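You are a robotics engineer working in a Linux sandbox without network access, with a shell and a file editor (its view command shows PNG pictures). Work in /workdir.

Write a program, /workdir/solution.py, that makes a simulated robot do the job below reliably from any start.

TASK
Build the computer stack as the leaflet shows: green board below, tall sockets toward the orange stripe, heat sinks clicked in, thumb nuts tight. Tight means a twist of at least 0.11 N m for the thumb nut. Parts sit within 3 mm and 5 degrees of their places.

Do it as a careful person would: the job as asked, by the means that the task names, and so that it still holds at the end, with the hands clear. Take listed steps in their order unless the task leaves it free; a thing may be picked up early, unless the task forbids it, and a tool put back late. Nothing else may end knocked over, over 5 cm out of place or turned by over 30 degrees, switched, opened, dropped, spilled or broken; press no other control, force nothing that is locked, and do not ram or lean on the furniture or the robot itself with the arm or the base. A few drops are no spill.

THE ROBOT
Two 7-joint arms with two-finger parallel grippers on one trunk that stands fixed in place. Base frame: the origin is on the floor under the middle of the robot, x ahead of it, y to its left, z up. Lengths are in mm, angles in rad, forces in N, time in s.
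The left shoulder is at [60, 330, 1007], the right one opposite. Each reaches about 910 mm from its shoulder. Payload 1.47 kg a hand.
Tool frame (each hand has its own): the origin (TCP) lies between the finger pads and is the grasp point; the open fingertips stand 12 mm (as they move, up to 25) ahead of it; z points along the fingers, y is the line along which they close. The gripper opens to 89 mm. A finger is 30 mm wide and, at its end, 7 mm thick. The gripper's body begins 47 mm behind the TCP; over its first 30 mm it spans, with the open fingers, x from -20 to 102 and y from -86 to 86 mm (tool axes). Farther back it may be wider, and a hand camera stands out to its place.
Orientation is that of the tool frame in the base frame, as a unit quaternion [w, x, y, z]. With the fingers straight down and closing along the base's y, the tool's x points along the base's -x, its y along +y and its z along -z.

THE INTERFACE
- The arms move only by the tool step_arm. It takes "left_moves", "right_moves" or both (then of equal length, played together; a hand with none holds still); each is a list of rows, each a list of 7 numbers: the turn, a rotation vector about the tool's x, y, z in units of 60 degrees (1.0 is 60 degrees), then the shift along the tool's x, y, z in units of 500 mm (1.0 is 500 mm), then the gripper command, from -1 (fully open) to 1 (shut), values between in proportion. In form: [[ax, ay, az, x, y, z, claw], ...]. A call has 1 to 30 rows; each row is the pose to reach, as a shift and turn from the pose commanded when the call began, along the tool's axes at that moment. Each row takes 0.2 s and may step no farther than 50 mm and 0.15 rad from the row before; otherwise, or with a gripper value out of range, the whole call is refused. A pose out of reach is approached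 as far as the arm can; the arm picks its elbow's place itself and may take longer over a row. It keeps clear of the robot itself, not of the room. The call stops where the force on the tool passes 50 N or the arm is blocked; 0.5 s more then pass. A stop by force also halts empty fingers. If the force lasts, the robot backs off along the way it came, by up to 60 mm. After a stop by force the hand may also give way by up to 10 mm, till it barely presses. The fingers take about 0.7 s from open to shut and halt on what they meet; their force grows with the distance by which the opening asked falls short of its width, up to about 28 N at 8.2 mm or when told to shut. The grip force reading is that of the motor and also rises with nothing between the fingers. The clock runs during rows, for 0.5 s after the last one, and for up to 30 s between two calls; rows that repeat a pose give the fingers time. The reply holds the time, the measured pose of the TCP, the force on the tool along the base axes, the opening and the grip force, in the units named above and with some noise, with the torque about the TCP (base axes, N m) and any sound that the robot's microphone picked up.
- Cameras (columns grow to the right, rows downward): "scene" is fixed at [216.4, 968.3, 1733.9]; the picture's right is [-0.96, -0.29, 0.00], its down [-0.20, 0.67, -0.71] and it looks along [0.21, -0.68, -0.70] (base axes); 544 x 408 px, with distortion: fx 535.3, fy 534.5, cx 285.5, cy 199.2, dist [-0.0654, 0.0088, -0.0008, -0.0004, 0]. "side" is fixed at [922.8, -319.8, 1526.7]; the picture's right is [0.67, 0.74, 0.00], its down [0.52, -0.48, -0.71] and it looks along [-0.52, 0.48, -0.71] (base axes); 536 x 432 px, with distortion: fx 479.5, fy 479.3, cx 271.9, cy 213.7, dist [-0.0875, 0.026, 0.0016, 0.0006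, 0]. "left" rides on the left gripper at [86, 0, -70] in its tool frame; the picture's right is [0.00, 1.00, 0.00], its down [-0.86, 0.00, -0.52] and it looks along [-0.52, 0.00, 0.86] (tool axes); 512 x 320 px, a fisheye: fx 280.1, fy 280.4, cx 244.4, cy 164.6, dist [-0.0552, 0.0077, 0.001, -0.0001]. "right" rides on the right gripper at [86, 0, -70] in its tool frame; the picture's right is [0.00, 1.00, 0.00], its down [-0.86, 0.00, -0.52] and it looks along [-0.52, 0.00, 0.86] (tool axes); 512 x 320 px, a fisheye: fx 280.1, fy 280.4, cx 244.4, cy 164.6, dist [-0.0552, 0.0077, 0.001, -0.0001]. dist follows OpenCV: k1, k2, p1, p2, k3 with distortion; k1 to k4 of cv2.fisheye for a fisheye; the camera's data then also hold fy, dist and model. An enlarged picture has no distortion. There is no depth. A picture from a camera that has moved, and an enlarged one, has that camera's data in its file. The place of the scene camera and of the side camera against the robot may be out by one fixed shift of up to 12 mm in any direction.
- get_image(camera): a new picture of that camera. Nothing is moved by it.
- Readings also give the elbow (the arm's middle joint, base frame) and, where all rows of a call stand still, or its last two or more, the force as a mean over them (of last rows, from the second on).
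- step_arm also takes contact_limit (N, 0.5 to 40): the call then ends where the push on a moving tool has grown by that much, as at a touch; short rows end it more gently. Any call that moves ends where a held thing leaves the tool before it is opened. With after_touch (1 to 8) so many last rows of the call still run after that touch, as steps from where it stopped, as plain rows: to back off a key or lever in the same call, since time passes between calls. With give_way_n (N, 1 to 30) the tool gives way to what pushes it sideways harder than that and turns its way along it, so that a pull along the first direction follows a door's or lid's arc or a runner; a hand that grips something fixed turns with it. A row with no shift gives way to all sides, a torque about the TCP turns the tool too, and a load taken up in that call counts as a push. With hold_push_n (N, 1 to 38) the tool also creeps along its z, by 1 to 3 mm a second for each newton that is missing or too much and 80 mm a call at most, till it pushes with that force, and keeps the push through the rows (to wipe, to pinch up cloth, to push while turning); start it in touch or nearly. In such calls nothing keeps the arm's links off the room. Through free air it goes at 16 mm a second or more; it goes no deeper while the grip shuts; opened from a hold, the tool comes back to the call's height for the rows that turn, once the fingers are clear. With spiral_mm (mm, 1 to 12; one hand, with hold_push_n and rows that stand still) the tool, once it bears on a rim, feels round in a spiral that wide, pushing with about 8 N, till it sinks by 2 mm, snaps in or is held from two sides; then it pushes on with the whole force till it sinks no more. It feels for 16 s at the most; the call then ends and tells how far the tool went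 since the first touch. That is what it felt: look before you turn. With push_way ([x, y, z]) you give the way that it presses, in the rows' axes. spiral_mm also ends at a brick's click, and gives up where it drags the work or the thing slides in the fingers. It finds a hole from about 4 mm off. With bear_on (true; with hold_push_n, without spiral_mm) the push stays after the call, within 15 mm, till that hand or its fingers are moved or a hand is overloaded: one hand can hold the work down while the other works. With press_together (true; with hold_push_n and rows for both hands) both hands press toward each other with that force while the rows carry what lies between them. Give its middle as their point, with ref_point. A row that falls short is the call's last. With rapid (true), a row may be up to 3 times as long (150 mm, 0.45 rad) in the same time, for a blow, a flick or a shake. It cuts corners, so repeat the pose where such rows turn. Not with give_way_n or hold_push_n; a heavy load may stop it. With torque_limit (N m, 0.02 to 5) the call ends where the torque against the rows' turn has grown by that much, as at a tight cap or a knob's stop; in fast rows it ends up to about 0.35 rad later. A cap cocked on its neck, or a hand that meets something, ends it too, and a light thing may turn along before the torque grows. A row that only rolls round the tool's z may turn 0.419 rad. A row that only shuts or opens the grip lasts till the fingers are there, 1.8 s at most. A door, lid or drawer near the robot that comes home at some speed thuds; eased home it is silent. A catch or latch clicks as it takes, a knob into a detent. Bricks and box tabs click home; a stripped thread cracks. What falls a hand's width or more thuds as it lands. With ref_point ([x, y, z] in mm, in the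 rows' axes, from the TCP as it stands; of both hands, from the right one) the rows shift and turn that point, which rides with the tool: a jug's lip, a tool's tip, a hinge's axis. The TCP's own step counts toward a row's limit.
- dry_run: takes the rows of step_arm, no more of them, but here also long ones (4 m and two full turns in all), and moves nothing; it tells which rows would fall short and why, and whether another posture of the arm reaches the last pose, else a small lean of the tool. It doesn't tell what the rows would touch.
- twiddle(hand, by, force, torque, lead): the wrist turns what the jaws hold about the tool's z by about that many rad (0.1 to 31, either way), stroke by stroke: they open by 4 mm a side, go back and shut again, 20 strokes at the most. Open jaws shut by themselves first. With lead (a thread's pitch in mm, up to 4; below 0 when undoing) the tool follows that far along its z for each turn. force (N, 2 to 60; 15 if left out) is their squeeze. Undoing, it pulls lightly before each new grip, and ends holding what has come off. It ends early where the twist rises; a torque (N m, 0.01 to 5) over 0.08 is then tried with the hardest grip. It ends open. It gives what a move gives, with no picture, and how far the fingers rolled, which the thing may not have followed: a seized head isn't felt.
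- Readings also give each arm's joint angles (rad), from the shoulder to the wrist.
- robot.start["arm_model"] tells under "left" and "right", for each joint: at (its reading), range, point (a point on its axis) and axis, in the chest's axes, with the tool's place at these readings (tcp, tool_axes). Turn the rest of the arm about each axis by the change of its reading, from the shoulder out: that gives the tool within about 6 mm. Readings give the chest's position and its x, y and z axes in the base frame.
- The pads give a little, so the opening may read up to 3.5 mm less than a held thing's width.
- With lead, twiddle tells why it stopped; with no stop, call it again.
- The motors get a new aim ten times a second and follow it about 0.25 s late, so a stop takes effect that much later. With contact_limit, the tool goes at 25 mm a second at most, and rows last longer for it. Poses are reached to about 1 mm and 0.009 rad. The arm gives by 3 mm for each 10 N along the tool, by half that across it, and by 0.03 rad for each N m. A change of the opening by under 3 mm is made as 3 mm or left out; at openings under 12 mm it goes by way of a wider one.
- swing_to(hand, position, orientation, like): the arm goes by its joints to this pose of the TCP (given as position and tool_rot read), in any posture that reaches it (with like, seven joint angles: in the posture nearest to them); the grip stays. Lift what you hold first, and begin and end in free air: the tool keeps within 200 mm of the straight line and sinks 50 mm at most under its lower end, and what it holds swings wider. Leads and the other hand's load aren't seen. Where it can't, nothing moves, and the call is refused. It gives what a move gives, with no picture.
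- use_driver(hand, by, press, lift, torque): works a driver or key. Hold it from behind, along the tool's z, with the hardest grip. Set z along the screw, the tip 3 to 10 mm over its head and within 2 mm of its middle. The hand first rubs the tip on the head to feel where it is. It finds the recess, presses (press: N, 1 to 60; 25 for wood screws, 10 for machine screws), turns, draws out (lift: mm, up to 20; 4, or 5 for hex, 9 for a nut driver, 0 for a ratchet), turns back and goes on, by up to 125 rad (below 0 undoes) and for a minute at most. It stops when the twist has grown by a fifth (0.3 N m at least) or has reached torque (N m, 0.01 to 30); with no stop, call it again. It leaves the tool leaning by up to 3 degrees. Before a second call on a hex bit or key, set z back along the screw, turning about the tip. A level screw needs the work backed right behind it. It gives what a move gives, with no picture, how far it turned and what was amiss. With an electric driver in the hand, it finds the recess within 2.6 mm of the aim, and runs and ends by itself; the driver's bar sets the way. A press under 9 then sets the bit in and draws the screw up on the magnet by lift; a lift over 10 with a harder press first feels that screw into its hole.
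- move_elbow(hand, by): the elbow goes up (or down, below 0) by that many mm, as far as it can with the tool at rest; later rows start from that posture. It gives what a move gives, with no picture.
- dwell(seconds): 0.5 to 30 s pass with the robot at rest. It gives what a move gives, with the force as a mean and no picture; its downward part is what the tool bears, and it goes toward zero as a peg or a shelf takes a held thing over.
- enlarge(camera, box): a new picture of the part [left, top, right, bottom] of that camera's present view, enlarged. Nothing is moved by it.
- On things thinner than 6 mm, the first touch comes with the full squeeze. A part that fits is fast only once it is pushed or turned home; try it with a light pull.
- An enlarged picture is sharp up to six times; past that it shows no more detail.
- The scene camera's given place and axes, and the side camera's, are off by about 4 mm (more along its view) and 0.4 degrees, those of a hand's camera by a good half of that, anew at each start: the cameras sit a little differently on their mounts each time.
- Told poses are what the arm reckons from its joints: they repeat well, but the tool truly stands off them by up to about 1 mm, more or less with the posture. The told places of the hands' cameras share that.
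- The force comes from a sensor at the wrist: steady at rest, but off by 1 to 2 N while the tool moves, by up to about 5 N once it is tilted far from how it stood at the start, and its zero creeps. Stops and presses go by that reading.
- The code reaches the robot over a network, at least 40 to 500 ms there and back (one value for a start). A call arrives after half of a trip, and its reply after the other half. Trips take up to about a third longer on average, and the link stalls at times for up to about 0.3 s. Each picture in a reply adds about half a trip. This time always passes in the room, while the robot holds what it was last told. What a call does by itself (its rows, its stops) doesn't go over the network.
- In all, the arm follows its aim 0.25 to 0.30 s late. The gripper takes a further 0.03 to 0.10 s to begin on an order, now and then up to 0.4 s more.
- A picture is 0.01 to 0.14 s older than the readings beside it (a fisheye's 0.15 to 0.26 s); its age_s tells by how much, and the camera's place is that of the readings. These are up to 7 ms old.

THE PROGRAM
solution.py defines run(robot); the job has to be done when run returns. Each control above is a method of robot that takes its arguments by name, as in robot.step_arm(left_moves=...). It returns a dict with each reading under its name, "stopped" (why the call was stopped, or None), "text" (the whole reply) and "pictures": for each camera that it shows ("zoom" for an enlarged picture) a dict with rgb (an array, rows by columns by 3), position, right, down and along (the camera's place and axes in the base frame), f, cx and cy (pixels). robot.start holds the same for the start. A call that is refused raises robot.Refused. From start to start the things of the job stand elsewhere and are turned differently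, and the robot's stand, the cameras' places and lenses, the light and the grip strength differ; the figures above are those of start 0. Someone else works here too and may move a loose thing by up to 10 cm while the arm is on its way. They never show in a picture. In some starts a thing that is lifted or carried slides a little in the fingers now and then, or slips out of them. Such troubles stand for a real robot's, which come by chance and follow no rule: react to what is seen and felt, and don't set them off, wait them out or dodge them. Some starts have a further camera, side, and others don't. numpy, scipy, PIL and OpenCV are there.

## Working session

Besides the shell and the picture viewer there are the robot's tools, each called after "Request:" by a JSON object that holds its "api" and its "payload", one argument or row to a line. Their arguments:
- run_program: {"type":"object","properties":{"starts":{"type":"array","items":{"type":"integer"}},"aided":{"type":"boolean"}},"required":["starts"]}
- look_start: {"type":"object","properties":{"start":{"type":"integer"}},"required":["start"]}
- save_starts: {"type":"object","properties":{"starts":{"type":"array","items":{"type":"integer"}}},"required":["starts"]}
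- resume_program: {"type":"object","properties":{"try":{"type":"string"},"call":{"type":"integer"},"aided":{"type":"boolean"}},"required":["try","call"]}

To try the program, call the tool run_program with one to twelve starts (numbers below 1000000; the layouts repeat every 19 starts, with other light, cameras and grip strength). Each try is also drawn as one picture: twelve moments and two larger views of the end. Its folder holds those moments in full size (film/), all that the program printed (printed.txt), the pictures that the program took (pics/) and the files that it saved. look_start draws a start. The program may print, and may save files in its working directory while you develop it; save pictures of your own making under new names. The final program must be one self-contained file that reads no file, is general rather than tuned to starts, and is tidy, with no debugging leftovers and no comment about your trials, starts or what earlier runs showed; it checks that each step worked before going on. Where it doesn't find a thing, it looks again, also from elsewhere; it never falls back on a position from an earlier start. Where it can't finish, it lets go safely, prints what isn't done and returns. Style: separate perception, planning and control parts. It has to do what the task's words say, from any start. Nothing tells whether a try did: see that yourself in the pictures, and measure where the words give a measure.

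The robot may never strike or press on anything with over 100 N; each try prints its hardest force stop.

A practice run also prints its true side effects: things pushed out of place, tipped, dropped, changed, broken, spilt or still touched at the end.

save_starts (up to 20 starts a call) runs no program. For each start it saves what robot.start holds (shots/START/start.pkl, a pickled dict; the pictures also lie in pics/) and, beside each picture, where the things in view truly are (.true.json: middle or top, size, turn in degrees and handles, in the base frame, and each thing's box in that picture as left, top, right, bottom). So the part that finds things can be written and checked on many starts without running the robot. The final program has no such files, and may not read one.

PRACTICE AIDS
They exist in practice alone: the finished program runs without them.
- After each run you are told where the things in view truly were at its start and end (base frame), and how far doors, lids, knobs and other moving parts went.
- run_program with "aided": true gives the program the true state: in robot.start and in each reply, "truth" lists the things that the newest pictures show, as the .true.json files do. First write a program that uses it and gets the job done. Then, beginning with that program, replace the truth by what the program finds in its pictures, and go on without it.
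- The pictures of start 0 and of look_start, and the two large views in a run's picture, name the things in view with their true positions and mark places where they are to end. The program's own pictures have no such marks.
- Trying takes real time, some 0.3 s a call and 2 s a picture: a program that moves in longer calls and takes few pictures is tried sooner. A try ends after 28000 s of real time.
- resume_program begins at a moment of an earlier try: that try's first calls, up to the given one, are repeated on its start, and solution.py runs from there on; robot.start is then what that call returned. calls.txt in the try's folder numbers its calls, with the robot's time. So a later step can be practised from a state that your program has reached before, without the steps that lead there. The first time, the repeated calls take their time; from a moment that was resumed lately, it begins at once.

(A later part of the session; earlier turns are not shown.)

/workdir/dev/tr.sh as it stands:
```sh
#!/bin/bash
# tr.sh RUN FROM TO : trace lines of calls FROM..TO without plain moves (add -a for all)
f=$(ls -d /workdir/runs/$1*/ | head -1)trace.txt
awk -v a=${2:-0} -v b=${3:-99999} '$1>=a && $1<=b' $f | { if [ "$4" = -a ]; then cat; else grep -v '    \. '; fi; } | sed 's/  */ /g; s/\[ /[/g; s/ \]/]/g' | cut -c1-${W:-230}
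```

```bash
cd /workdir; sed -n 90,273p src/a_geometry.py
```

```text
def gap(a, b):
    """Distance and angle between two poses."""
    step = inverse(a) @ b
    return np.linalg.norm(step[:3, 3]), np.linalg.norm(turn_of(step))


def flat_distance(a, b):
    return np.linalg.norm(a[:2, 3] - b[:2, 3])


def rectangle(xs, ys):
    return np.array([(xs[0], ys[0]), (xs[1], ys[0]), (xs[1], ys[1]), (xs[0], ys[1])], float)


def ring(radius, count, phase=0.0):
    angles = phase + 2 * np.pi * np.arange(count) / count
    return radius * np.stack([np.cos(angles), np.sin(angles)], axis=1)


class Shape:
    """A rigid thing as boxes and upright cylinders, with points along the edges that show."""

    UP = np.array([0.0, 0.0, 1.0])

    def __init__(self, spacing):
        self.spacing = spacing
        self.boxes = np.zeros((0, 2, 3))
        self.cylinders = []
        self.edges = np.zeros((0, 4, 3))    # point, tangent, normals of the two faces

    def _add(self, *columns):
        rows = np.stack(np.broadcast_arrays(*(np.asarray(c, float) for c in columns)), axis=1)
        self.edges = np.concatenate([self.edges, rows])

    def line(self, start, end, face_a=UP, face_b=UP, inset=0.0):
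        start, end = np.array(start, float), np.array(end, float)
        length = np.linalg.norm(end - start) - 2 * inset
        count = max(1, round(length / self.spacing))
        way = unit(end - start)
        steps = inset + length * (np.arange(count) + 0.5) / count
        self._add(start + steps[:, None] * way, way, face_a, face_b)

    def outline(self, corners, z, walls=False, inset=0.0, face=UP):
        """A level polygon, anticlockwise: a painted one, or the rim of a prism."""
        for start, end in zip(corners, np.roll(corners, -1, axis=0)):
            side = np.cross(unit(np.append(end - start, 0)), self.UP)
            self.line((*start, z), (*end, z), face, side if walls else face, inset)

    def posts(self, corners, zs):
        """The upright edges of a prism."""
        sides = unit(np.roll(corners, -1, axis=0) - corners)[:, ::-1] * (1, -1)
        for corner, before, after in zip(corners, np.roll(sides, 1, axis=0), sides):
            self.line((*corner, zs[0]), (*corner, zs[1]), (*before, 0), (*after, 0))

    def circle(self, x, y, z, radius, wall=False, face=UP):
        count = max(16, round(2 * np.pi * radius / self.spacing))
        out = np.pad(ring(1.0, count), ((0, 0), (0, 1)))
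        self._add((x, y, z) + radius * out, np.cross(self.UP, out), face, out if wall else face)

    def solid(self, xs, ys, zs):
        """A box that hides what is behind it and brings no edges of its own."""
        self.boxes = np.concatenate([self.boxes, np.array([xs, ys, zs], float).T[None]])

    def box(self, xs, ys, zs, inset=0.0, foot=False, posts=False):
        corners = rectangle(xs, ys)
        self.solid(xs, ys, zs)
        self.outline(corners, zs[1], True, inset)
        if foot:
            self.outline(corners, zs[0], True, inset, -self.UP)
        if posts:
            self.posts(corners, zs)

    def cylinder(self, x, y, radius, zs, top=True, foot=False):
        self.cylinders.append((x, y, radius, *zs))
        if top:
            self.circle(x, y, zs[1], radius, True)
        if foot:
            self.circle(x, y, zs[0], radius, True, -self.UP)

    def add(self, other, shift):
        """Takes in another shape, moved but not turned."""
        x, y, z = shift
        self.boxes = np.concatenate([self.boxes, other.boxes + shift])
        self.cylinders += [tuple(np.add(c, (x, y, 0, z, z))) for c in other.cylinders]
        self.edges = np.concatenate([self.edges, other.edges + np.outer((1, 0, 0, 0), shift)])
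        return self

    def facing(self, eye):
        """Points and tangents of the edges and outlines that face an eye."""
        sight = unit(eye - self.edges[:, 0])
        front = np.einsum("nfi,ni->nf", self.edges[:, 2:], sight).max(axis=1) > 0.05
        points, tangents = [self.edges[front, 0]], [self.edges[front, 1]]
        for x, y, radius, low, high in self.cylinders:
            toward = eye[:2] - (x, y)
            distance = np.linalg.norm(toward)
            if distance < max(2 * radius, 0.2 * abs(eye[2] - high)):
                continue
            heights = np.arange(low + self.spacing / 2, high, self.spacing)
            for side in (-1, 1):
                angle = np.arctan2(toward[1], toward[0]) + side * np.arccos(radius / distance)
                foot = (x + radius * np.cos(angle), y + radius * np.sin(angle), 0)
                points.append(foot + heights[:, None] * self.UP)
                tangents.append(np.tile(self.UP, (len(heights), 1)))
        return np.concatenate(points), np.concatenate(tangents)

    def hides(self, eye, points, grow):
        """Which points the solids, grown by this much, hide from an eye."""
        sight = eye - points
        sight[np.abs(sight) < 1e-9] = 1e-9
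        near = (self.boxes[:, 0] - grow - points[:, None]) / sight[:, None]
        far = (self.boxes[:, 1] + grow - points[:, None]) / sight[:, None]
        enter = np.maximum(np.minimum(near, far).max(axis=2), 0)
        leave = np.maximum(near, far).min(axis=2)
        hidden = ((enter < leave) & (leave < 1)).any(axis=1)
        for x, y, radius, low, high in self.cylinders:
            ends = (np.array([[low - grow], [high + grow]]) - points[:, 2]) / sight[:, 2]
            enter, leave = np.maximum(ends.min(axis=0), 0), np.minimum(ends.max(axis=0), 1)
            offset = points[:, :2] - (x, y)
            closest = -(offset * sight[:, :2]).sum(axis=1) / (sight[:, :2] ** 2).sum(axis=1)
            passing = offset + np.clip(closest, enter, leave)[:, None] * sight[:, :2]
            hidden |= (enter < leave) & (np.linalg.norm(passing, axis=1) < radius + grow)
        return hidden

    def distance(self, points):
        """Distance of each point from the nearest solid; negative inside."""
        middle, half = self.boxes.mean(axis=1), (self.boxes[:, 1] - self.boxes[:, 0]) / 2
        excesses = [np.abs(points[:, None] - middle) - half] if len(middle) else []
        for x, y, radius, low, high in self.cylinders:
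            radial = np.linalg.norm(points[:, :2] - (x, y), axis=1) - radius
            axial = np.abs(points[:, 2] - (low + high) / 2) - (high - low) / 2
            excesses.append(np.stack([radial, axial], axis=1)[:, None])
        distances = [np.linalg.norm(np.maximum(e, 0), axis=2) + np.minimum(e.max(axis=2), 0)
                     for e in excesses]
        return np.concatenate(distances, axis=1).min(axis=1)

    def pieces(self):
        """The corners of each solid."""
        boxes = [np.array(list(itertools.product(*box.T))) for box in self.boxes]
        return boxes + [np.array([(*spot, z) for spot in ring(radius, 12) + (x, y) for z in zs])
                        for x, y, radius, *zs in self.cylinders]

    def bounds(self):
        corners = [self.boxes.reshape(-1, 3)]
        corners += [[(x - r, y - r, low), (x + r, y + r, high)]
                    for x, y, r, low, high in self.cylinders]
        corners = np.concatenate(corners)
        return corners.min(axis=0), corners.max(axis=0)

    def corners(self, margin=0.0):
        low, high = self.bounds()
        return np.array(list(itertools.product(*zip(low - margin, high + margin))))

    def middle(self):
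        return np.mean(self.bounds(), axis=0)

    def radius(self):
        return np.linalg.norm(np.ptp(self.bounds(), axis=0)) / 2


def hidden_by(solids, eye, points, grow):
    """Which points the placed shapes, each given as (shape, pose), hide from an eye."""
    hidden, sights = np.zeros(len(points), bool), unit(points - eye)
    for shape, pose in solids:
        middle = apply(pose, shape.middle()) - eye
        near = np.linalg.norm(np.cross(sights, middle), axis=1) < shape.radius() + grow
        if near.any():
            into = inverse(pose)
            hidden[near] |= shape.hides(apply(into, eye), apply(into, points[near]), grow)
    return hidden


def clearance(first, second, enough=15.0):
    """The least distance between two placed shapes; negative where they overlap."""
    least = enough
    for (shape, pose), (other, where) in ((first, second), (second, first)):
        points = apply(inverse(pose) @ where, other.edges[:, 0])
        low, high = shape.bounds()
        near = ((points > low - enough) & (points < high + enough)).all(axis=1)
        if near.any():
            least = min(least, shape.distance(points[near]).min())
    return least
```

```bash
cd /workdir; cat src/e_planning.py
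```

```text
# ======================================================================================
# Planning
# ======================================================================================

HOVER = 45.0
PINCH_LEANS, PINCH_DEPTHS, PINCH_OFFSETS = (0, 0.35, -0.35, -0.55, 0.7, 0.9, 1.05), (9, 3, -2), (0, 6, -6, 12, -12)


def tool_down(x, y, z, heading, lean=0.0):
    """The tool with its fingers down and its camera toward `heading`.

    A positive lean lifts the camera's side of the hand.
    """
    return flat_pose(x, y, z, heading) @ make_pose(turn=(0, -lean, 0)) @ make_pose(turn=(np.pi, 0, 0))


class ArmModel:
    """What an arm can reach and how far its wrist can turn."""

    def __init__(self, start, side):
        model = start["arm_model"][side]
        axes = np.array(start["chest axes"], float)
        points = np.array(model["point"]) @ axes + start["chest position"]
        tcp = np.array(model["tcp"]) @ axes + start["chest position"]
        forward = np.array(model["tool_axes"][2]) @ axes
        self.shoulder = points[1]
        self.length = np.linalg.norm(np.diff(points[[1, 3, 5]], axis=0), axis=1).sum()
        self.hand_length = (tcp - points[5]) @ forward
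        self.hand_offset = np.linalg.norm(np.cross(tcp - points[5], forward))
        self.roll_sign = np.sign(np.array(model["axis"][6]) @ axes @ forward)
        self.roll_limit = model["range"][6][1]

    def spare_reach(self, tool):
        """How much farther the arm could stretch at this pose."""
        wrist = tool[:3, 3] - self.hand_length * tool[:3, 2] - self.shoulder
        along = wrist @ tool[:3, 2]
        across = np.linalg.norm(wrist - along * tool[:3, 2]) - self.hand_offset
        return self.length - np.hypot(along, across)

    def roll(self, tool):
        """The last joint's angle at this pose, with the elbow straight above the arm's line."""
        wrist = tool[:3, 3] - self.hand_length * tool[:3, 2] - self.shoulder
        forearm = unit(wrist * (1, 1, 0)) * 0.9 - (0, 0, 0.3)
        local = forearm @ tool[:3, :3]
        return -self.roll_sign * np.arctan2(local[1], local[0])

    def path(self, tool, joints, target, stride):
        """Poses along the straight line; the roll goes round the way that is not barred."""
        step = inverse(tool) @ target
        lean = swing(Shape.UP, step[:3, 2])
        twist = yaw_of(make_pose(turn=-lean) @ step)
        if abs(twist) > 0.3:
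            end = self.roll(target) + wrap(joints[6] - self.roll(tool)) * 0.5
            wanted = self.roll_sign * (end - joints[6])
            twist += 2 * np.pi * np.round((wanted - twist) / (2 * np.pi))
        count = int(max(np.linalg.norm(step[:3, 3]) / stride,
                        np.hypot(np.linalg.norm(lean), twist) / 0.14)) + 1
        return [tool @ make_pose(step[:3, 3] * share, lean * share)
                @ make_pose(turn=(0, 0, twist * share))
                for share in np.arange(1, count + 1) / count]


def heading_of(model, point):
    """The way in which an arm stretches to get to a point."""
    return np.arctan2(point[1] - model.shoulder[1], point[0] - model.shoulder[0])


def grasp_pose(grip, heading, lean):
    """The tool in the frame of a resting part, with the fingers' lowest corner at the grip's height."""
    tool = tool_down(*grip.tip, heading, lean) @ make_pose((0, 0, -fingertip(grip.width)))
    return raised(tool, FINGER_WIDTH / 2 * abs(np.sin(lean)))


def upright_holds(kind, leans):
    return [(grip, grasp_pose(grip, heading, lean), 0.0)
            for grip in kind.grips for lean in leans for heading in grip.headings]


def bite(shape, width, hold):
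    """The area of a part that lies under the pad that has less of it."""
    pads = np.array(list(itertools.product((1.2 - width / 2, width / 2 - 1.2), np.arange(-14.5, 15),
                                           fingertip(width) - np.arange(0.5, 14))))[:, (1, 0, 2)]
    return (shape.distance(apply(hold, pads)) < 0.3).reshape(2, -1).sum(axis=1).min()


def pinch_holds(thing, pinch):
    """The ways to take a part at a pinch, from above or aslant."""
    shape, down = thing.kind.shape, -thing.pose[2, :3]
    axes = apply(flat_pose(0, 0, 0, 0 if thing.kind.period else np.arctan2(down[1], down[0])), pinch.axes)
    slopes = np.abs(axes @ down)
    axes = axes[slopes < min(slopes.min() + 0.3, 0.85)]
    for across in (*axes, *-axes):
        along = unit(down - across * (across @ down))
        square = make_pose(pinch.point)
        square[:3, :3] = np.stack([np.cross(across, along), across, along], axis=1)
        for lean, depth, aside in itertools.product(PINCH_LEANS, PINCH_DEPTHS, PINCH_OFFSETS):
            hold = square @ make_pose(turn=(0, lean, 0)) @ make_pose((aside, 0, depth - fingertip(pinch.width)))
            area = bite(shape, pinch.width, hold)
            if area > 15 and clearance((hand_shape(pinch.width + pinch.play), hold), (shape, np.eye(4))) > 1:
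                yield pinch, hold, 100 / area


def laid(shape, hold, tilt):
    """A held part at this tilt on the ground, tipped the way that keeps the hand most upright."""
    up = np.cos(tilt) * Shape.UP + np.sin(tilt) * unit(-hold[:3, 2] * (1, 1, 0))
    pose = make_pose(turn=swing(up, Shape.UP) if tilt < 3 else (np.pi, 0, 0)) @ make_pose(-shape.middle())
    return raised(pose, -lowest([(shape, np.eye(4))], pose))


def lowest(body, tool):
    """The height of the lowest point of the shapes that ride on the tool."""
    return min((shape.edges[:, 0] @ (tool @ pose)[2, :3]).min() + (tool @ pose)[2, 3] for shape, pose in body)


def lean_of(tool):
    return np.pi - tilt_of(tool)


@dataclass
class Transfer:
    """A way to take a part and bring it to a goal; `hold` is the tool in the part's frame."""
    cost: float
    model: ArmModel
    thing: Thing
    grip: Grip
    hold: np.ndarray
    goal: np.ndarray = None


class Planner:
    LEANS = (0.0, 0.2, 0.35, 0.5, -0.2, -0.35)
    MOST_LEAN = 1.1
    TRAVEL_HEIGHT = 105.0

    def __init__(self, scene):
        self.scene = scene
        self.tried = []     # poses of the tool that have been used for the step in hand

    def strain(self, model, tool):
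        """The cost of a pose to an arm; infinite if it is out of reach."""
        spare = min(model.spare_reach(tool), model.spare_reach(raised(tool, 100)))
        roll, lean = abs(model.roll(tool)), lean_of(tool)
        if spare < 4 or roll > 2.55 or lean > self.MOST_LEAN:
            return np.inf
        return max(0, 40 - spare) / 15 + max(0, roll - 1.8) * 2 + 0.1 * roll + 8 * lean

    def crowding(self, tool, grip, but=()):
        """The cost of what stands round the hand, open and shut; infinite if it is in the way."""
        cost, solids = 0.0, self.scene.solids(but)
        for opening, back in ((grip.width + grip.play, 0), (grip.width, 0), (grip.width + grip.play, HOVER)):
            hand, pose = hand_shape(opening), backed(tool, back)
            room = lowest([(hand, np.eye(4))], pose) - self.scene.bench
            for solid in solids:
                room = min(room, clearance((hand, pose), solid))
                if room < 0.8:
                    return np.inf
            cost = max(cost, (8 - room) / 4)
        return cost

    def doubt(self, tool):
        """The cost of a pose that was tried before, or that brings the wrist low over unknown things."""
        wrist = apply(tool, hand_shape(0).edges[::9, 0])
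        wrist = wrist[(wrist[:, 2] < self.scene.bench + 55) & ((wrist - tool[:3, 3]) @ tool[:3, 2] < -45)]
        repeats = sum(np.less(gap(tool, other), (12, 0.25)).all() for other in self.tried)
        return 3.0 * repeats + (0.3 * (self.scene.room(wrist) < 3).sum() if len(wrist) else 0)

    def cheapest(self, transfers, ends):
        """The best transfer, counting in the room for the hand at those poses of the part that `ends` gives."""
        best, known = None, {}
        for transfer in sorted(transfers, key=lambda t: t.cost):
            if transfer.cost >= (best.cost if best else np.inf):
                break
            for pose in ends(transfer):
                tool = pose @ transfer.hold
                key = (transfer.thing, transfer.grip, tuple(tool.round(2).flat))
                if key not in known:
                    known[key] = self.crowding(tool, transfer.grip, [transfer.thing]) + self.doubt(tool)
                transfer.cost += known[key]
            if transfer.cost < (best.cost if best else np.inf):
                best = transfer
        return best

    def grasps(self, thing, holds, models):
        """The grasps in reach, of holds given as (grip, hold, cost); the second arm costs a change of hands."""
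        for (grip, hold, cost), (change, model) in itertools.product(holds, enumerate(models)):
            cost += self.strain(model, thing.pose @ hold) + grip.cost + 1.5 * change
            if cost < np.inf:
                yield Transfer(cost, model, thing, grip, hold)

    def deliveries(self, grasp, goals):
        """A grasp with each of the goals, given as (pose, cost)."""
        start = grasp.model.roll(grasp.thing.pose @ grasp.hold)
        for goal, cost in goals:
            tool = goal @ grasp.hold
            cost += grasp.cost + self.strain(grasp.model, tool) + 0.1 * abs(grasp.model.roll(tool) - start)
            yield replace(grasp, cost=cost, goal=goal)

    def seats(self, step):
        return [(self.scene.seat(step) @ flat_pose(0, 0, 0, turn), 0.0) for turn in step.kind.like_turns()]

    def fitting(self, step, models):
        """The best way to bring an upright part straight to the step's seat, if there is one."""
        seats, best = self.seats(step), None
        for leans in (self.LEANS[:1], self.LEANS):
            holds = upright_holds(step.kind, leans)
            best = self.cheapest((option for thing in self.scene.of_kind(step.kind) if not thing.astray
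                                  for grasp in self.grasps(thing, holds, models)
                                  for option in self.deliveries(grasp, seats)),
                                 lambda option: (option.goal, option.thing.pose))
            if best and best.cost < 4:
                break
        return best

    def lies(self, kind, grip, hold):
        """The poses on the ground in which a held part can be let go, with their costs."""
        hand = [(hand_shape(grip.width + play), np.eye(4)) for play in (0, grip.play)]
        for tilt in kind.tilts:
            pose = laid(kind.shape, hold, tilt)
            fall = max(0, 1 - lowest(hand, pose @ hold))
            if lean_of(pose @ hold) < self.MOST_LEAN and fall < 4:
                yield raised(pose, fall), 40 * abs(np.sin(tilt)) + 8 * fall

    def relay(self, things, models):
        """The best grasp of a part that has to be set down somewhere better first, if there is one."""
        options = []
        for thing in things:
            kind = thing.kind
            holds = [hold for pinch in kind.pinches for hold in pinch_holds(thing, pinch)]
            holds += upright_holds(kind, self.LEANS) if tilt_of(thing.pose) < 0.1 else []
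            for grasp in self.grasps(thing, holds, models):
                costs = [cost + 8 * lean_of(pose @ grasp.hold) for pose, cost in self.lies(kind, grasp.grip, grasp.hold)]
                options.append(replace(grasp, cost=grasp.cost + min(costs, default=np.inf)))
        return self.cheapest(options, lambda option: (option.thing.pose,))

    def next_transfer(self, step, models):
        """What to do next for a step; a transfer without a goal only moves a part to a better place.

        A part that has fallen onto the stack is cleared off first. Other strays wait till they are
        needed, and where there is no room to take one, its nearest neighbour makes way.
        """
        scene = self.scene
        things = scene.of_kind(step.kind)
        on_stack = [thing for thing in things if thing.astray and flat_distance(thing.pose, scene.base) < BASE.radius()]
        neighbours = sorted((other for thing in things for other in scene.things
                             if other.kind not in (*STANDS, step.kind) and clearance(thing.solid, other.solid, 50) < 40),
                            key=lambda other: min(flat_distance(other.pose, thing.pose) for thing in things))
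        return (self.relay(on_stack, models) or self.fitting(step, models) or self.relay(things, models)
                or self.relay(neighbours[:1], models))

    def places(self, transfer):
        """Goals on bare parts of the bench near the stack for a part that is in the hand."""
        scene, kind = self.scene, transfer.thing.kind
        spots = scene.spots_between()
        room = scene.room(spots) - kind.shape.radius()
        costs = np.maximum(50 - room, 0) / 6 + np.linalg.norm(spots - scene.base[:3, 3], axis=1) / 100
        costs += [self.strain(transfer.model, tool_down(*spot, heading_of(transfer.model, spot))) for spot in spots]
        level = tool_down(0, 0, 0, 0) @ inverse(transfer.hold)
        body = [(hand_shape(transfer.grip.width), transfer.hold), (kind.shape, np.eye(4))]
        lies = [*self.lies(kind, transfer.grip, transfer.hold), (raised(level, 2 - lowest(body, level)), 80.0)]
        return [(flat_pose(*spots[index], yaw) @ pose, costs[index] + cost)
                for index in np.argsort(costs)[:12]
                for yaw in headings(12) for pose, cost in lies]

    def redirect(self, transfer, goals):
        """The best of the goals for a part that is in the hand already."""
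        return self.cheapest(self.deliveries(replace(transfer, cost=0.0), goals), lambda option: (option.goal,))

    def route(self, model, tool, joints, target, body):
        """Up and across to over a target, with a detour away from the leaflet where that is in the way."""
        scene = self.scene
        start, end = (raised(pose, max(0, scene.bench + self.TRAVEL_HEIGHT - lowest(body, pose)))
                      for pose in (tool, target))
        if scene.leaflet is None:
            return [start, end]
        away, ways = unit(scene.leaflet[:3, 2] * (1, 1, 0)), []
        for first, second in ((0, 0), (0, 70), (70, 0), (70, 70), (140, 140)):
            corners = [start, shifted(start, first * away), shifted(end, second * away), end]
            poses = model.path(corners[1], joints, corners[2], 30.0)
            room = min(clearance((shape, pose @ where), (LEAFLET, scene.leaflet))
                       for pose in poses for shape, where in body)
            ways.append((room, corners))
            if room >= 15:
                break
        return max(ways, key=lambda way: way[0])[1]

    def plate_touch(self, model):
        """The pose in which the fingertips stand on the middle of the base plate."""
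        return min((self.scene.base @ grasp_pose(PLATE_TOUCH, heading, 0.0)
                    for heading in PLATE_TOUCH.headings), key=lambda tool: self.strain(model, tool))

    def overlook(self, model, step):
        """A pose over a step's seat from which the camera has the seat in view."""
        seat = self.scene.seat(step)[:3, 3]
        views = [tool_down(*seat[:2], self.scene.bench + height, heading_of(model, seat) + heading)
                 for height in (150, 190) for heading in (0, 0.8, -0.8, 1.6, -1.6)]
        return min(views, key=lambda tool: self.strain(model, tool) + self.crowding(tool, OPEN_HAND))

    def views_round(self, model, point, angles):
        """Poses from which the camera sees a point of the bench from unlike sides, as far as they are in reach."""
        outward, views = heading_of(model, point), []
        for heading, ahead, aside, height, lean in angles:
            for nearer, lift in itertools.product((0, 50, 100), (0, 40, 80)):
                frame = flat_pose(*point[:2], self.scene.bench, outward) @ flat_pose(-nearer, 0, 0, heading)
                tool = tool_down(*apply(frame, (ahead, aside, height + lift)), outward + heading, lean)
                if self.strain(model, tool) + self.crowding(tool, OPEN_HAND) < np.inf:
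                    views.append(tool)
                    break
        return views


# Heading, shift ahead and aside, height and lean of the hand
CALIBRATION_VIEWS = ((2.2, 0, 0, 125, 0), (1.1, 0, 60, 130, 0.35), (0, 0, 0, 125, 0),
                     (-0.5, 40, 0, 230, 0), (-1.1, 20, -60, 150, -0.25), (-2.2, 0, 0, 125, 0))
STRAY_VIEWS = ((2.2, 25, 0, 150, 0), (0.75, 25, 0, 150, 0), (-0.75, 25, 0, 150, 0), (-2.2, 25, 0, 150, 0))


def vantages(side, height, round_):
    """Poses from which a hand's camera overlooks the room in front of the robot; each round begins at another."""
    sign, first = 1 if side == "left" else -1, round_ % 3
    main = [(480, 200, 1.57), (480, -120, -1.57), (600, 30, 0.0)]
    more = [(660, 200, 0.9), (400, 50, 0.7), (560, -60, -0.8), (500, 380, 1.2)]
    return [tool_down(x, sign * y, height, sign * heading) for x, y, heading in main[first:] + main[:first] + more]


def mid_air(model, tool, height):
    """A pose high over the near part of the bench, in line with the arm."""
    heading = heading_of(model, tool[:3, 3])
    return tool_down(*model.shoulder[:2] + ring(400.0, 1, heading)[0], height, heading)


def parking(side, height):
    sign = 1 if side == "left" else -1
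    return tool_down(330, sign * 450, height, sign * np.pi / 2)
```

```bash
cd /workdir; grep -n "does not get there" runs/029_start23/trace.txt | head -3; grep -n "left the tool" runs/029_start23/trace.txt | cut -c1-200; grep -n "does not get there" runs/029_start25/trace.txt | head -3;  grep -n "does not get there" runs/029_start20/trace.txt | head -3
```

```text
1496: 970 2241.6 !! find_stray the arm does not get there
1497: 970 2241.6 !! look_for_parts the arm does not get there
1498: 970 2241.6 !! take_stock the arm does not get there
664: 412  753.7     r step 7  [569.4  24.6 888.3] F [-0.2  0.7  0.5] Tz 0.01 w 0.0 q 1.2 0.8 -0.9/-0.4 e1192 stopped in row 6 (right hand): the held thing left the tool {'heard': 'thud'}
665: 412  753.7 !! insert stopped in row 6 (right hand): the held thing left the tool; the commanded pose is now the measured one
666: 412  753.7 !! bring stopped in row 6 (right hand): the held thing left the tool; the commanded pose is now the measured one
1440: 916 2138.7     l step 13  [504.7 110.8 875.3] F [ 0.2 -0.2 -0.8] Tz 0.04 w 0.0 q 1.1 0.3 -0.3/2.4 e1276 stopped in row 13 (left hand): the held thing left the tool {'heard': 'thud, thud, thud, t
1441: 916 2138.7 !! put_down stopped in row 13 (left hand): the held thing left the tool; the commanded pose is now the measured one
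1442: 916 2138.7 !! bring stopped in row 13 (left hand): the held thing left the tool; the commanded pose is now the measured one
1448: 896 1778.1 !! take the arm does not get there
1449: 896 1778.1 !! bring the arm does not get there
1455: 900 1782.0 !! free_hand the arm does not get there
214: 154  205.5 !! survey the arm does not get there
215: 154  205.5 !! look_for_parts the arm does not get there
216: 154  205.5 !! take_stock the arm does not get there
```

```bash
cd /workdir; W=170 dev/tr.sh 029_start23 958 985 -a | grep -v "match\|fit_pose" | head -50; echo; W=170 dev/tr.sh 029_start25 888 912 -a | grep -v "match\|fit_pose"| head -40
```

```text
 958 2217.5 . l step 2 [527.9 117.8 890.2] F [0.1 0.2 -0.7] Tz -0.01 w 88.4 q 0.5 0.2 -0.1/0.7 e1281 
 959 2218.9 . l step 2 [528.9 118.3 891.3] F [0.3 0.1 -0.4] Tz -0.02 w 88.7 q 0.5 0.2 -0.1/0.7 e1280 
 961 2222.8 . l step 12 [514.3 87.1 889.8] F [0.2 0.1 -0.6] Tz -0.01 w 88.7 q 0.4 0.2 0.1/-0.7 e1280 
 962 2224.2 . l step 2 [512.8 87.3 890.9] F [0.3 0.1 -0.7] Tz -0.02 w 88.7 q 0.4 0.2 0.1/-0.7 e1281 
 963 2225.6 . l step 2 [513.7 87.9 889.7] F [0.2 0. -0.6] Tz -0.02 w 88.7 q 0.4 0.2 0.1/-0.7 e1280 
 965 2229.6 . l step 12 [482.6 99. 890.4] F [0.2 -0.1 -0.7] Tz -0.01 w 88.4 q 0.3 0.1 0.2/-2.1 e1291 
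 966 2229.6 stray thumb nut [504.7 110.8 755.42] None 1.0s
 967 2237.1 . l step 18 [173.1 -168.2 890.6] F [0. 0. -0.9] Tz -0.02 w 88.4 q 0.2 0.6 1.3/1.2 e1235 
 968 2239.3 . l step 10 [153.8 -185.2 889.7] F [0.4 0. -0.7] Tz -0.01 w 88.7 q 0.3 1.3 1.7/1.6 e1080 
 969 2240.4 . l step 9 [153.8 -185.1 889.8] F [0.4 0. -0.6] Tz -0.02 w 88.7 q 0.3 1.3 1.7/1.6 e1080 
 970 2241.6 . l step 9 [153.8 -185.1 889.8] F [0.2 0.2 -0.8] Tz -0.02 w 88.7 q 0.3 1.3 1.7/1.6 e1080 
 970 2241.6 !! find_stray the arm does not get there
 970 2241.6 !! look_for_parts the arm does not get there
 970 2241.6 !! take_stock the arm does not get there
 970 2241.6 > take_stock thumb nut 4
 970 2241.6 > free_hand
 971 2243.0 . l step 2 [153.8 -185.1 889.8] F [0.3 -0.1 -0.8] Tz -0.02 w 88.7 q 0.3 1.3 1.7/1.6 e1080 
 972 2244.1 . l step 5 [153.9 -185.1 890.7] F [0.3 0. -0.7] Tz -0.02 w 88.7 q 0.3 1.3 1.7/1.6 e1081 
 973 2245.3 . l step 4 [153.9 -185.1 890.6] F [0.4 0. -0.8] Tz -0.01 w 88.7 q 0.3 1.3 1.7/1.6 e1081 
 974 2246.4 . l step 4 [153.9 -185.1 890.6] F [0.3 0.1 -0.7] Tz -0.01 w 88.7 q 0.3 1.3 1.7/1.6 e1081 
 974 2246.4 !! free_hand the arm does not get there
 974 2246.4 !! take_stock the arm does not get there
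 974 2246.4 > take_stock thumb nut 4
 974 2246.4 > free_hand
 975 2247.8 . l step 2 [153.9 -185.1 890.6] F [0.4 0.1 -0.8] Tz -0.02 w 88.7 q 0.3 1.3 1.7/1.6 e1081 
 976 2248.9 . l step 5 [153.9 -185.1 890.6] F [0.3 -0.1 -0.8] Tz -0.02 w 88.7 q 0.3 1.3 1.7/1.6 e1081 
 977 2250.1 . l step 5 [153.9 -185.1 890.6] F [0.4 -0.1 -0.8] Tz -0.02 w 88.7 q 0.3 1.3 1.7/1.6 e1081 
 978 2251.2 . l step 5 [153.9 -185.1 890.6] F [0.3 0. -0.8] Tz -0.02 w 88.7 q 0.3 1.3 1.7/1.6 e1081 
 978 2251.2 !! free_hand the arm does not get there
 978 2251.2 !! take_stock the arm does not get there
 978 2251.2 > take_stock thumb nut 4
 978 2251.2 > free_hand
 979 2252.6 . l step 2 [153.9 -185.1 890.6] F [0.3 0. -0.8] Tz -0.01 w 88.7 q 0.3 1.3 1.7/1.6 e1081 
 980 2253.8 . l step 5 [153.9 -185.1 890.6] F [0.4 -0.1 -0.8] Tz -0.02 w 88.7 q 0.3 1.3 1.7/1.6 e1081 
 981 2254.9 . l step 5 [153.9 -185.1 890.6] F [0.3 -0.1 -0.9] Tz -0.02 w 88.7 q 0.3 1.3 1.7/1.6 e1081 
 982 2256.1 . l step 5 [153.9 -185.1 890.6] F [0.3 -0.1 -0.8] Tz -0.02 w 88.7 q 0.3 1.3 1.7/1.6 e1081 
 982 2256.1 !! free_hand the arm does not get there
 982 2256.1 !! take_stock the arm does not get there
 982 2256.1 > take_stock thumb nut 4
 982 2256.1 > free_hand
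 983 2257.4 . l step 2 [153.9 -185.1 890.6] F [0.4 -0.1 -0.8] Tz -0.02 w 88.7 q 0.3 1.3 1.7/1.6 e1081 
 984 2258.6 . l step 5 [153.9 -185.1 890.6] F [0.2 0. -0.8] Tz -0.02 w 88.7 q 0.3 1.3 1.7/1.6 e1081 
 985 2259.8 . l step 5 [153.9 -185.1 890.6] F [0.3 -0.1 -0.8] Tz -0.02 w 88.7 q 0.3 1.3 1.7/1.6 e1081 

 888 1755.9 . l step 12 [259.3 33.8 890.4] F [1.2 0.3 0.1] Tz 0.02 w 88.8 q 0.8 -0.3 0.1/-2.2 e1303 
 889 1755.9 stray thumb nut [284.7 34.2 755.42] [283.36 35.82 819.86][179.9 -0.17 154.86] 1.4s
 889 1755.9 > bring thumb nut 4
 889 1755.9 > next_transfer thumb nut 4 
 889 1755.9 < next_transfer L cost 56.9 tip (0, 0, 20) at [268.91 55.83 811.73][-180. -51.57 -54.17] -> 
 889 1755.9 > take 
 890 1766.4 . l step 2 [259.4 33.7 890.4] F [1. 0.4 0.1] Tz 0.01 w 24.8 q 0.8 -0.3 0.1/-2.2 e1303 
 891 1771.8 . l step 18 [249. 83.1 873.] F [0.7 1.2 0.4] Tz -0.14 w 24.8 q 1.4 -1.0 -1.2/1.4 e1191 
 892 1773.7 . l step 2 [247.5 83.8 872.8] F [0.6 1.3 0.4] Tz -0.14 w 24.8 q 1.2 -0.7 -0.7/2.2 e1252 
 893 1775.5 . l step 2 [248.7 85. 872.1] F [0.8 1.4 0.2] Tz -0.19 w 24.8 q 1.1 -0.7 -0.3/2.8 e1270 
 894 1776.4 l step 4 {'contact_limit': 8} [248.9 84.8 870.1] F [0.7 1.2 0.6] Tz -0.16 w 24.8 q 1.1 -0.6 -0.3/2.8 e1271 
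 895 1777.3 l step 4 {'contact_limit': 8} [248.8 84.8 870.1] F [0.7 1.2 0.5] Tz -0.17 w 24.8 q 1.1 -0.6 -0.3/2.8 e1271 
 896 1778.1 l step 4 {'contact_limit': 8} [248.9 84.8 870.1] F [0.7 1.3 0.6] Tz -0.17 w 24.8 q 1.1 -0.6 -0.3/2.8 e1271 
 896 1778.1 !! take the arm does not get there
 896 1778.1 !! bring the arm does not get there
 896 1778.1 > free_hand
 897 1779.4 . l step 2 [248.8 84.8 870.1] F [0.7 1.2 0.7] Tz -0.16 w 34.8 q 1.1 -0.6 -0.3/2.8 e1271 
 898 1780.3 . l step 5 [248.9 84.8 870.1] F [0.7 1.2 0.6] Tz -0.17 w 34.8 q 1.1 -0.6 -0.3/2.8 e1271 
 899 1781.1 . l step 5 [248.9 84.8 870.1] F [0.7 1.3 0.6] Tz -0.18 w 34.8 q 1.1 -0.6 -0.3/2.8 e1271 
 900 1782.0 . l step 5 [248.9 84.8 870.1] F [0.6 1.3 0.7] Tz -0.16 w 34.8 q 1.1 -0.6 -0.3/2.8 e1271 
 900 1782.0 !! free_hand the arm does not get there
 900 1782.0 > free_hand
 901 1783.3 . l step 2 [248.9 84.8 870.1] F [0.7 1.3 0.7] Tz -0.17 w 44.8 q 1.1 -0.6 -0.3/2.8 e1271 
 902 1784.2 . l step 5 [248.9 84.8 870.1] F [0.7 1.3 0.7] Tz -0.16 w 44.8 q 1.1 -0.6 -0.3/2.8 e1271 
 903 1785.0 . l step 5 [248.9 84.8 870.1] F [0.6 1.4 0.8] Tz -0.16 w 44.8 q 1.1 -0.6 -0.3/2.8 e1271 
 904 1785.9 . l step 5 [248.9 84.8 870.1] F [0.7 1.2 0.6] Tz -0.17 w 44.8 q 1.1 -0.6 -0.3/2.8 e1271 
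 904 1785.9 !! free_hand the arm does not get there
 904 1785.9 > free_hand
 905 1787.2 . l step 2 [248.9 84.8 870.1] F [0.7 1.3 0.6] Tz -0.17 w 54.8 q 1.1 -0.6 -0.3/2.8 e1271 
 906 1788.0 . l step 5 [248.9 84.8 870.1] F [0.8 1.2 0.6] Tz -0.18 w 54.8 q 1.1 -0.6 -0.3/2.8 e1271 
 907 1788.9 . l step 5 [248.9 84.8 870.1] F [0.7 1.2 0.5] Tz -0.17 w 54.8 q 1.1 -0.6 -0.3/2.8 e1271 
 908 1789.8 . l step 5 [248.9 84.8 870.1] F [0.7 1.3 0.6] Tz -0.17 w 54.8 q 1.1 -0.6 -0.3/2.8 e1271 
 908 1789.8 !! free_hand the arm does not get there
 909 1790.6 . l step 18 [248.9 84.8 870.1] F [0.8 1.5 0.6] Tz -0.18 w 54.8 q 1.1 -0.6 -0.3/2.8 e1271 
 910 1791.5 . l step 18 [248.9 84.8 870.1] F [0.9 1.3 0.7] Tz -0.19 w 54.8 q 1.1 -0.6 -0.3/2.8 e1271 
 911 1792.4 . l step 18 [248.9 84.8 870.1] F [0.9 1.3 0.6] Tz -0.19 w 54.8 q 1.1 -0.6 -0.3/2.8 e1271 
 912 1793.2 . l step 18 [248.9 84.8 870.1] F [0.9 1.2 0.6] Tz -0.18 w 54.8 q 1.1 -0.6 -0.3/2.8 e1271 
```

```bash
cd /workdir; sed -n '965,974p' runs/029_start23/calls.txt | cut -c1-600; ls runs/029_start23/ | head -5; cat src/d_stray.py; cat src/d_finding.py
```

```text
965 2229.6 s step_arm
966 2230.0 s enlarge
967 2237.1 s step_arm
968 2239.3 s step_arm
969 2240.4 s step_arm
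970 2241.6 s step_arm
971 2243.0 s step_arm
972 2244.1 s step_arm
973 2245.3 s step_arm
974 2246.4 s step_arm
calls.txt
film
film.png
pics
printed.txt
# ======================================================================================
# Perception: parts that have fallen and lie anyhow
# ======================================================================================

STRAY_REACH, STRAY_HEIGHT = 60.0, 100.0
FLIPS = np.pi * np.eye(4, 3, -1)
SINK_LIES = ((np.eye(4), np.pi / 2),
             (make_pose((0, 0, SINK_WIDTH / 2), (0, np.pi / 2, 0)), 2 * np.pi),
             (make_pose((0, 0, SINK_HEIGHT), (np.pi, 0, 0)), np.pi / 2))


def spots_by_votes(lists):
    """The spots of several views' lists, those first that most views put early in theirs."""
    spots = np.array([spot for spots in lists for spot in spots]).reshape(-1, 3)
    weights = np.array([1 / (rank + 1) for spots in lists for rank in range(len(spots))])
    ranked = []
    while len(spots):
        near = np.linalg.norm(spots[:, None] - spots, axis=2) < STRAY_REACH / 2
        group = near[np.argmax(near @ weights)]
        ranked.append(spots[group].mean(axis=0))
        spots, weights = spots[~group], weights[~group]
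    return ranked


class ColourEvidence:
    """What pictures say for or against a part's painted face being at a point."""

    def __init__(self, pictures, scene, kind):
        self.pictures, self.maps = pictures, []
        grey = np.median([view.grey for view in scene.overviews], axis=0)
        for picture in pictures:
            hue, chroma, _ = tint(cv2.GaussianBlur(picture.rgb, (0, 0), 1), grey)
            likeness = np.exp(-(hue_gap(hue, kind.hue) / 20) ** 2) * np.clip(chroma * 8 - 0.8, 0, 1)
            votes = (1.5 * likeness - 0.5) * ~picture.covered(picture.hand)
            known = picture.covered(scene.lookalikes(kind))
            votes = np.where(known, np.minimum(votes, 0), votes).astype(np.float32)
            self.maps.append(np.pad(votes[1:-1, 1:-1], 1))

    def at(self, points):
        """The votes of each picture for a table of points."""
        return [picture.sample(votes, picture.project(points))
                for picture, votes in zip(self.pictures, self.maps)]

    def score(self, kind, middles, turns):
        """The votes for poses of a part, by the area that its painted faces take in the pictures."""
        rotations = turns.as_matrix().transpose(0, 2, 1)
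        points = (kind.paint[:, 0] - kind.paint[:, 0].mean(axis=0)) @ rotations + middles[:, None]
        normals = kind.paint[:, 1] @ rotations
        return sum((votes * np.maximum((normals * unit(picture.eye - points)).sum(axis=2), 0)).sum(axis=1)
                   for picture, votes in zip(self.pictures, self.at(points)))


def poses_by_colour(pictures, scene, kind, spot):
    """Poses that cover much of the part's colour in all pictures, found by a swarm of climbers."""
    evidence, random = ColourEvidence(pictures, scene, kind), np.random.default_rng(0)
    shape, middle = kind.shape, kind.paint[:, 0].mean(axis=0)
    corners = np.concatenate(shape.pieces()) - middle
    points = random.uniform((-STRAY_REACH, -STRAY_REACH, 0), (STRAY_REACH, STRAY_REACH, STRAY_HEIGHT),
                            (300, 300, 3)) + (*spot[:2], scene.bench)
    votes = sum(evidence.at(points)).ravel()
    seeds = points.reshape(-1, 3)[np.argsort(-votes)[:150]]
    middles = random.choice(seeds, 4000) + random.normal(0, shape.radius() / 5, (4000, 3))
    turns = Rotation.random(4000, random)

    def score(middles, turns):
        lowest = middles[:, 2] + (turns.as_matrix()[:, 2] @ corners.T).min(axis=1)
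        return evidence.score(kind, middles, turns) - 3 * np.maximum(scene.bench - 1 - lowest, 0)

    scores = score(middles, turns)
    for step, count in zip(np.geomspace(0.4, 0.02, 90), np.geomspace(800, 60, 90)):
        keep = np.argsort(-scores)[:int(count)]
        middles, turns, scores = middles[keep], turns[keep], scores[keep]
        moved = middles + random.normal(0, step * shape.radius() / 2.5, middles.shape)
        spun = Rotation.from_rotvec(random.normal(0, step * 0.7, middles.shape)) * turns
        trial = score(moved, spun)
        better = trial > scores
        middles[better], turns[better], scores[better] = moved[better], spun[better], trial[better]
    poses = []
    for index in np.argsort(-scores):
        pose = make_pose(middles[index], turns[index].as_rotvec()) @ make_pose(-middle)
        if scores[index] > max(0.5 * scores.max(), 0) and not any(alike(kind, pose, p) for p in poses):
            poses.append(pose)
    return poses[:6]


def alike(kind, first, second):
    """Whether two poses of a part come to about the same."""
    marks = kind.shape.corners() * ((1, 1, 1) if kind.period else (0, 0, 1))
    return np.linalg.norm(apply(first, marks) - apply(second, marks), axis=1).max() < kind.shape.radius() / 6


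def poses_of_sink(picture, scene, spot):
    """Poses in which a heat sink, lying on any of its faces, matches a picture."""
    hiders, levels = scene.lookalikes(HEAT_SINK), scene.levels(spot)
    if flat_distance(make_pose(spot), scene.base) < STRAY_REACH + BASE.radius():
        levels += [scene.seat(step)[2, 3] + 5 for step in scene.fitted if step.kind in BOARDS][-1:]
    return [match(picture, SINK, [resting(picture, SINK, spot, level, lie)], STRAY_REACH,
                  all_turns(SINK, period), LOOSE, hiders).pose
            for (lie, period), level in itertools.product(SINK_LIES, levels)]


def flipped(kind, pose):
    """The pose, and those that are turned over or end for end in the same place."""
    middle = make_pose(kind.paint[:, 0].mean(axis=0))
    return [pose @ middle @ make_pose(turn=turn) @ inverse(middle) for turn in FLIPS]


def recognise_stray(pictures, scene, kind, spot):
    """The part of this kind that several pictures show near a spot, in any pose, if there is one."""
    shape, random = kind.shape, np.random.default_rng(0)
    known = [apply(pose, other.middle()) for other, pose in scene.lookalikes(kind)]

    def polished(pose):
        for reach in (4.0, 2.0):
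            fit = fit_pose(pictures, shape, pose, LOOSE, scene.solids(), reach)
            pose = fit.pose
        twin = any(np.linalg.norm(apply(pose, shape.middle()) - other) < 8 for other in known)
        return Fit(pose, 0.0 if twin else fit.score)

    if kind is HEAT_SINK:
        poses = (pose for picture in pictures[:2] for pose in poses_of_sink(picture, scene, spot))
    else:
        poses = (twin for pose in poses_by_colour(pictures, scene, kind, spot) for twin in flipped(kind, pose))
    best = Fit(None, 0.25)
    for pose in poses:
        best = max(best, polished(pose), key=lambda fit: fit.score)
        if best.score > 0.8:
            break
    for _ in range(30):
        if best.pose is not None and best.score < 0.8:
            shaken = shifted(turned(best.pose, random.normal(0, 0.1, 3)), random.normal(0, 2.5, 3))
            best = max(best, polished(shaken), key=lambda fit: fit.score)
    return Thing(kind, best.pose, astray=True) if best.score > 0.55 else None


def measure_neighbours(pictures, scene, stray):
    """Corrects the poses of the things round a stray part from the pictures that show it."""
    for thing in scene.things:
        if not thing.astray and flat_distance(thing.pose, stray.pose) < 40 + thing.kind.shape.radius():
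            fit = fit_pose(pictures, thing.kind.shape, thing.pose, ON_LEVEL, scene.solids(but=[thing]), 3.0)
            thing.pose = fit.pose if fit.score > 0.6 else thing.pose
# ======================================================================================
# Perception: finding things on the bench
# ======================================================================================

def tint(rgb, grey=(128, 128, 128)):
    """Hue in degrees, chroma and lightness, against a colour that counts as grey."""
    light = np.log(np.asarray(rgb, np.float32) + 8) - np.log(np.asarray(grey, np.float32) + 8)
    red, yellow = light[..., 0] - light[..., 1], light[..., 1] - light[..., 2]
    return np.degrees(np.arctan2(yellow, red)), np.hypot(red, yellow), light.mean(axis=-1)


def hue_gap(hue, other):
    return np.abs((hue - other + 180) % 360 - 180)


def has_colour(picture, kind, pose):
    if kind.hue is None:
        return True
    points, normals = kind.paint[:, 0], kind.paint[:, 1]
    facing = (unit(apply(inverse(pose), picture.eye) - points) * normals).sum(axis=1) > 0.15
    hue, chroma, _ = tint(picture.colours(apply(pose, points)))
    return (facing & (hue_gap(hue, kind.hue) < 32) & (chroma > 0.12)).sum() > 0.3 * facing.sum()


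class Overview:
    """A wide picture of the bench, seen from above, that tells where to look closer."""

    CELL = 2.0

    def __init__(self, picture, bench):
        self.picture, self.bench = picture, bench
        self.plan = Plan(picture, picture.eye + 150 * picture.pose[:3, 2], 520, bench + 12, self.CELL)
        x, y = np.meshgrid(self.plan.xs, self.plan.ys)
        self.points = np.stack([x, y, np.full_like(x, bench + 12)], axis=-1)
        self.seen = self.plan.seen & ~self.behind(picture.hand)
        rgb = self.plan.rgb()
        _, chroma, light = tint(rgb)
        self.rough = np.hypot(*(cv2.Sobel(light, cv2.CV_32F, *o) / 8 for o in ((1, 0), (0, 1))))
        plain = self.seen & (self.blur(self.rough, 5) < 0.015)
        top = plain & (chroma < 0.3) & (np.abs(light) < 0.6)
        self.grey = np.median(rgb[top if top.any() else self.seen], axis=0)
        self.hue, self.chroma, self.light = tint(rgb, self.grey)
        self.bare = plain & (self.chroma < 0.07) & (self.light > -0.65)
        self.rooms = cv2.distanceTransform(self.bare.astype(np.uint8), cv2.DIST_L2, 5) * self.CELL

    def blur(self, image, size):
        return cv2.GaussianBlur(image.astype(np.float32), (0, 0), size / self.CELL)

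    def behind(self, solids):
        """The cells that placed shapes cover in the picture."""
        coarse = self.points[1::3, 1::3]
        hidden = hidden_by(solids, self.picture.eye, coarse.reshape(-1, 3), 3.0)
        hidden = hidden.reshape(coarse.shape[:2]).astype(np.uint8)
        return cv2.resize(hidden, self.points.shape[1::-1], interpolation=cv2.INTER_NEAREST) > 0

    def spots(self, kind, count, known=()):
        """The likeliest places of a kind of part, away from the shapes already known."""
        free = self.seen & ~self.behind([(outline_of(shape), pose) for shape, pose in known])
        if kind.hue is None:
            mark = np.minimum(self.rough / 0.035, 1) * (self.chroma < 0.12) * (self.light > -1) * free
            blobs = (self.blur(mark, kind.size / 3.5) - 0.3) * np.minimum(5 * self.blur(self.bare, 22), 1)
        else:
            mark = np.exp(-(hue_gap(self.hue, kind.hue) / 14) ** 2) * np.clip(self.chroma * 4 - 0.6, 0, 1)
            blobs = self.blur(mark * free, kind.size / 3.5) - 0.7 * self.blur(self.chroma > 0.3, kind.size)
        reach = int(kind.size / self.CELL / 2) * 2 + 5
        peaks = (blobs == cv2.dilate(blobs, np.ones((reach, reach)))) & (blobs > 0.05) & free
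        order = np.argsort(-blobs[peaks])[:count]
        return list(self.points[peaks][order])

    def room(self, points):
        """How far the bench shows bare round each of these points."""
        cells = np.rint((points[:, :2] - self.points[0, 0, :2]) / self.CELL).astype(int)
        return np.pad(self.rooms, 1)[tuple((cells[:, ::-1] + 1).clip(0, len(self.rooms) + 1).T)]

    def paper(self):
        """Lines of sight, each with 1 where it meets cream or white and -1 where it does not."""
        rgb = cv2.GaussianBlur(self.picture.rgb, (0, 0), 1)
        hue, chroma, light = tint(rgb, self.grey)
        cream = (hue_gap(hue, 53) < 40) & (chroma > 0.05) & (light > -0.4)
        white = (light > 0.3) | (rgb.min(axis=2) > 248)
        paper = ((cream | white) & (chroma < 0.25)).astype(np.float32)
        paper = cv2.morphologyEx(paper, cv2.MORPH_OPEN, np.ones((3, 3)))
        paper = cv2.morphologyEx(paper, cv2.MORPH_CLOSE, np.ones((11, 11)))
        across, down = np.meshgrid(np.arange(-1, 1, 0.02), np.arange(-0.6, 0.6, 0.02))
        sights = np.stack([np.tan(across), np.tan(down) / np.cos(across), np.ones_like(down)], -1)
        points = apply(self.picture.pose, 400 * unit(sights.reshape(-1, 3)))
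        pixels, eye = self.picture.project(points), self.picture.eye
        keep = self.picture.inside(pixels) & ~hidden_by(self.picture.hand, eye, points, 3.0)
        return points[keep] - eye, 2 * self.picture.sample(paper, pixels[keep][None])[0] - 1


def find_leaflet(overviews):
    """The pose at which the leaning sheet covers most paper and least else in the pictures."""
    lean, bench = make_pose(turn=(LEAFLET_SLOPE, 0, 0)), overviews[0].bench
    sights, votes = zip(*(view.paper() for view in overviews))
    eyes = np.concatenate([np.tile(v.picture.eye, (len(s), 1)) for v, s in zip(overviews, sights)])
    sights, votes = np.concatenate(sights), np.concatenate(votes)
    middle = flat_pose(*eyes.mean(axis=0)[:2], bench, -np.pi / 2)
    best = Fit(middle, 0.0)
    for turn, shift, count, thin in ((1.5, 500, 41, 7), (0.15, 40, 13, 2), (0.03, 8, 7, 1)):
        middle, cell = best.pose, 6.0
        for yaw, back in itertools.product(np.linspace(-turn, turn, count),
                                           np.linspace(-shift, shift, count)):
            foot = middle @ flat_pose(0, 0, 0, yaw) @ flat_pose(0, back, 0)
            eye = apply(inverse(foot @ lean), eyes[::thin])
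            sight = sights[::thin] @ (foot @ lean)[:3, :3]
            met = eye - sight * eye[:, 2:] / np.minimum(sight[:, 2:], -1e-6)
            on = (eye[:, 2] > 0) & (met[:, 1] > 0) & (met[:, 1] < LEAFLET_LENGTH)
            columns = np.clip(met[on, 0] / cell + 200, 0, 400).astype(int)
            sums = np.convolve(np.bincount(columns, votes[::thin][on], 401)[1:-1],
                               np.ones(round(LEAFLET_WIDTH / cell)), "same") * thin / len(votes)
            if sums.max() > best.score or best.pose is middle:
                along = (np.flatnonzero(sums == sums.max()).mean() - 199) * cell
                best = Fit(foot @ flat_pose(along, 0, 0), float(sums.max()))
    return Fit(best.pose @ lean, best.score)


def outline_of(shape):
    """The box round a shape."""
    box = Shape(shape.spacing)
    box.solid(*np.transpose(shape.bounds()))
    return box
```

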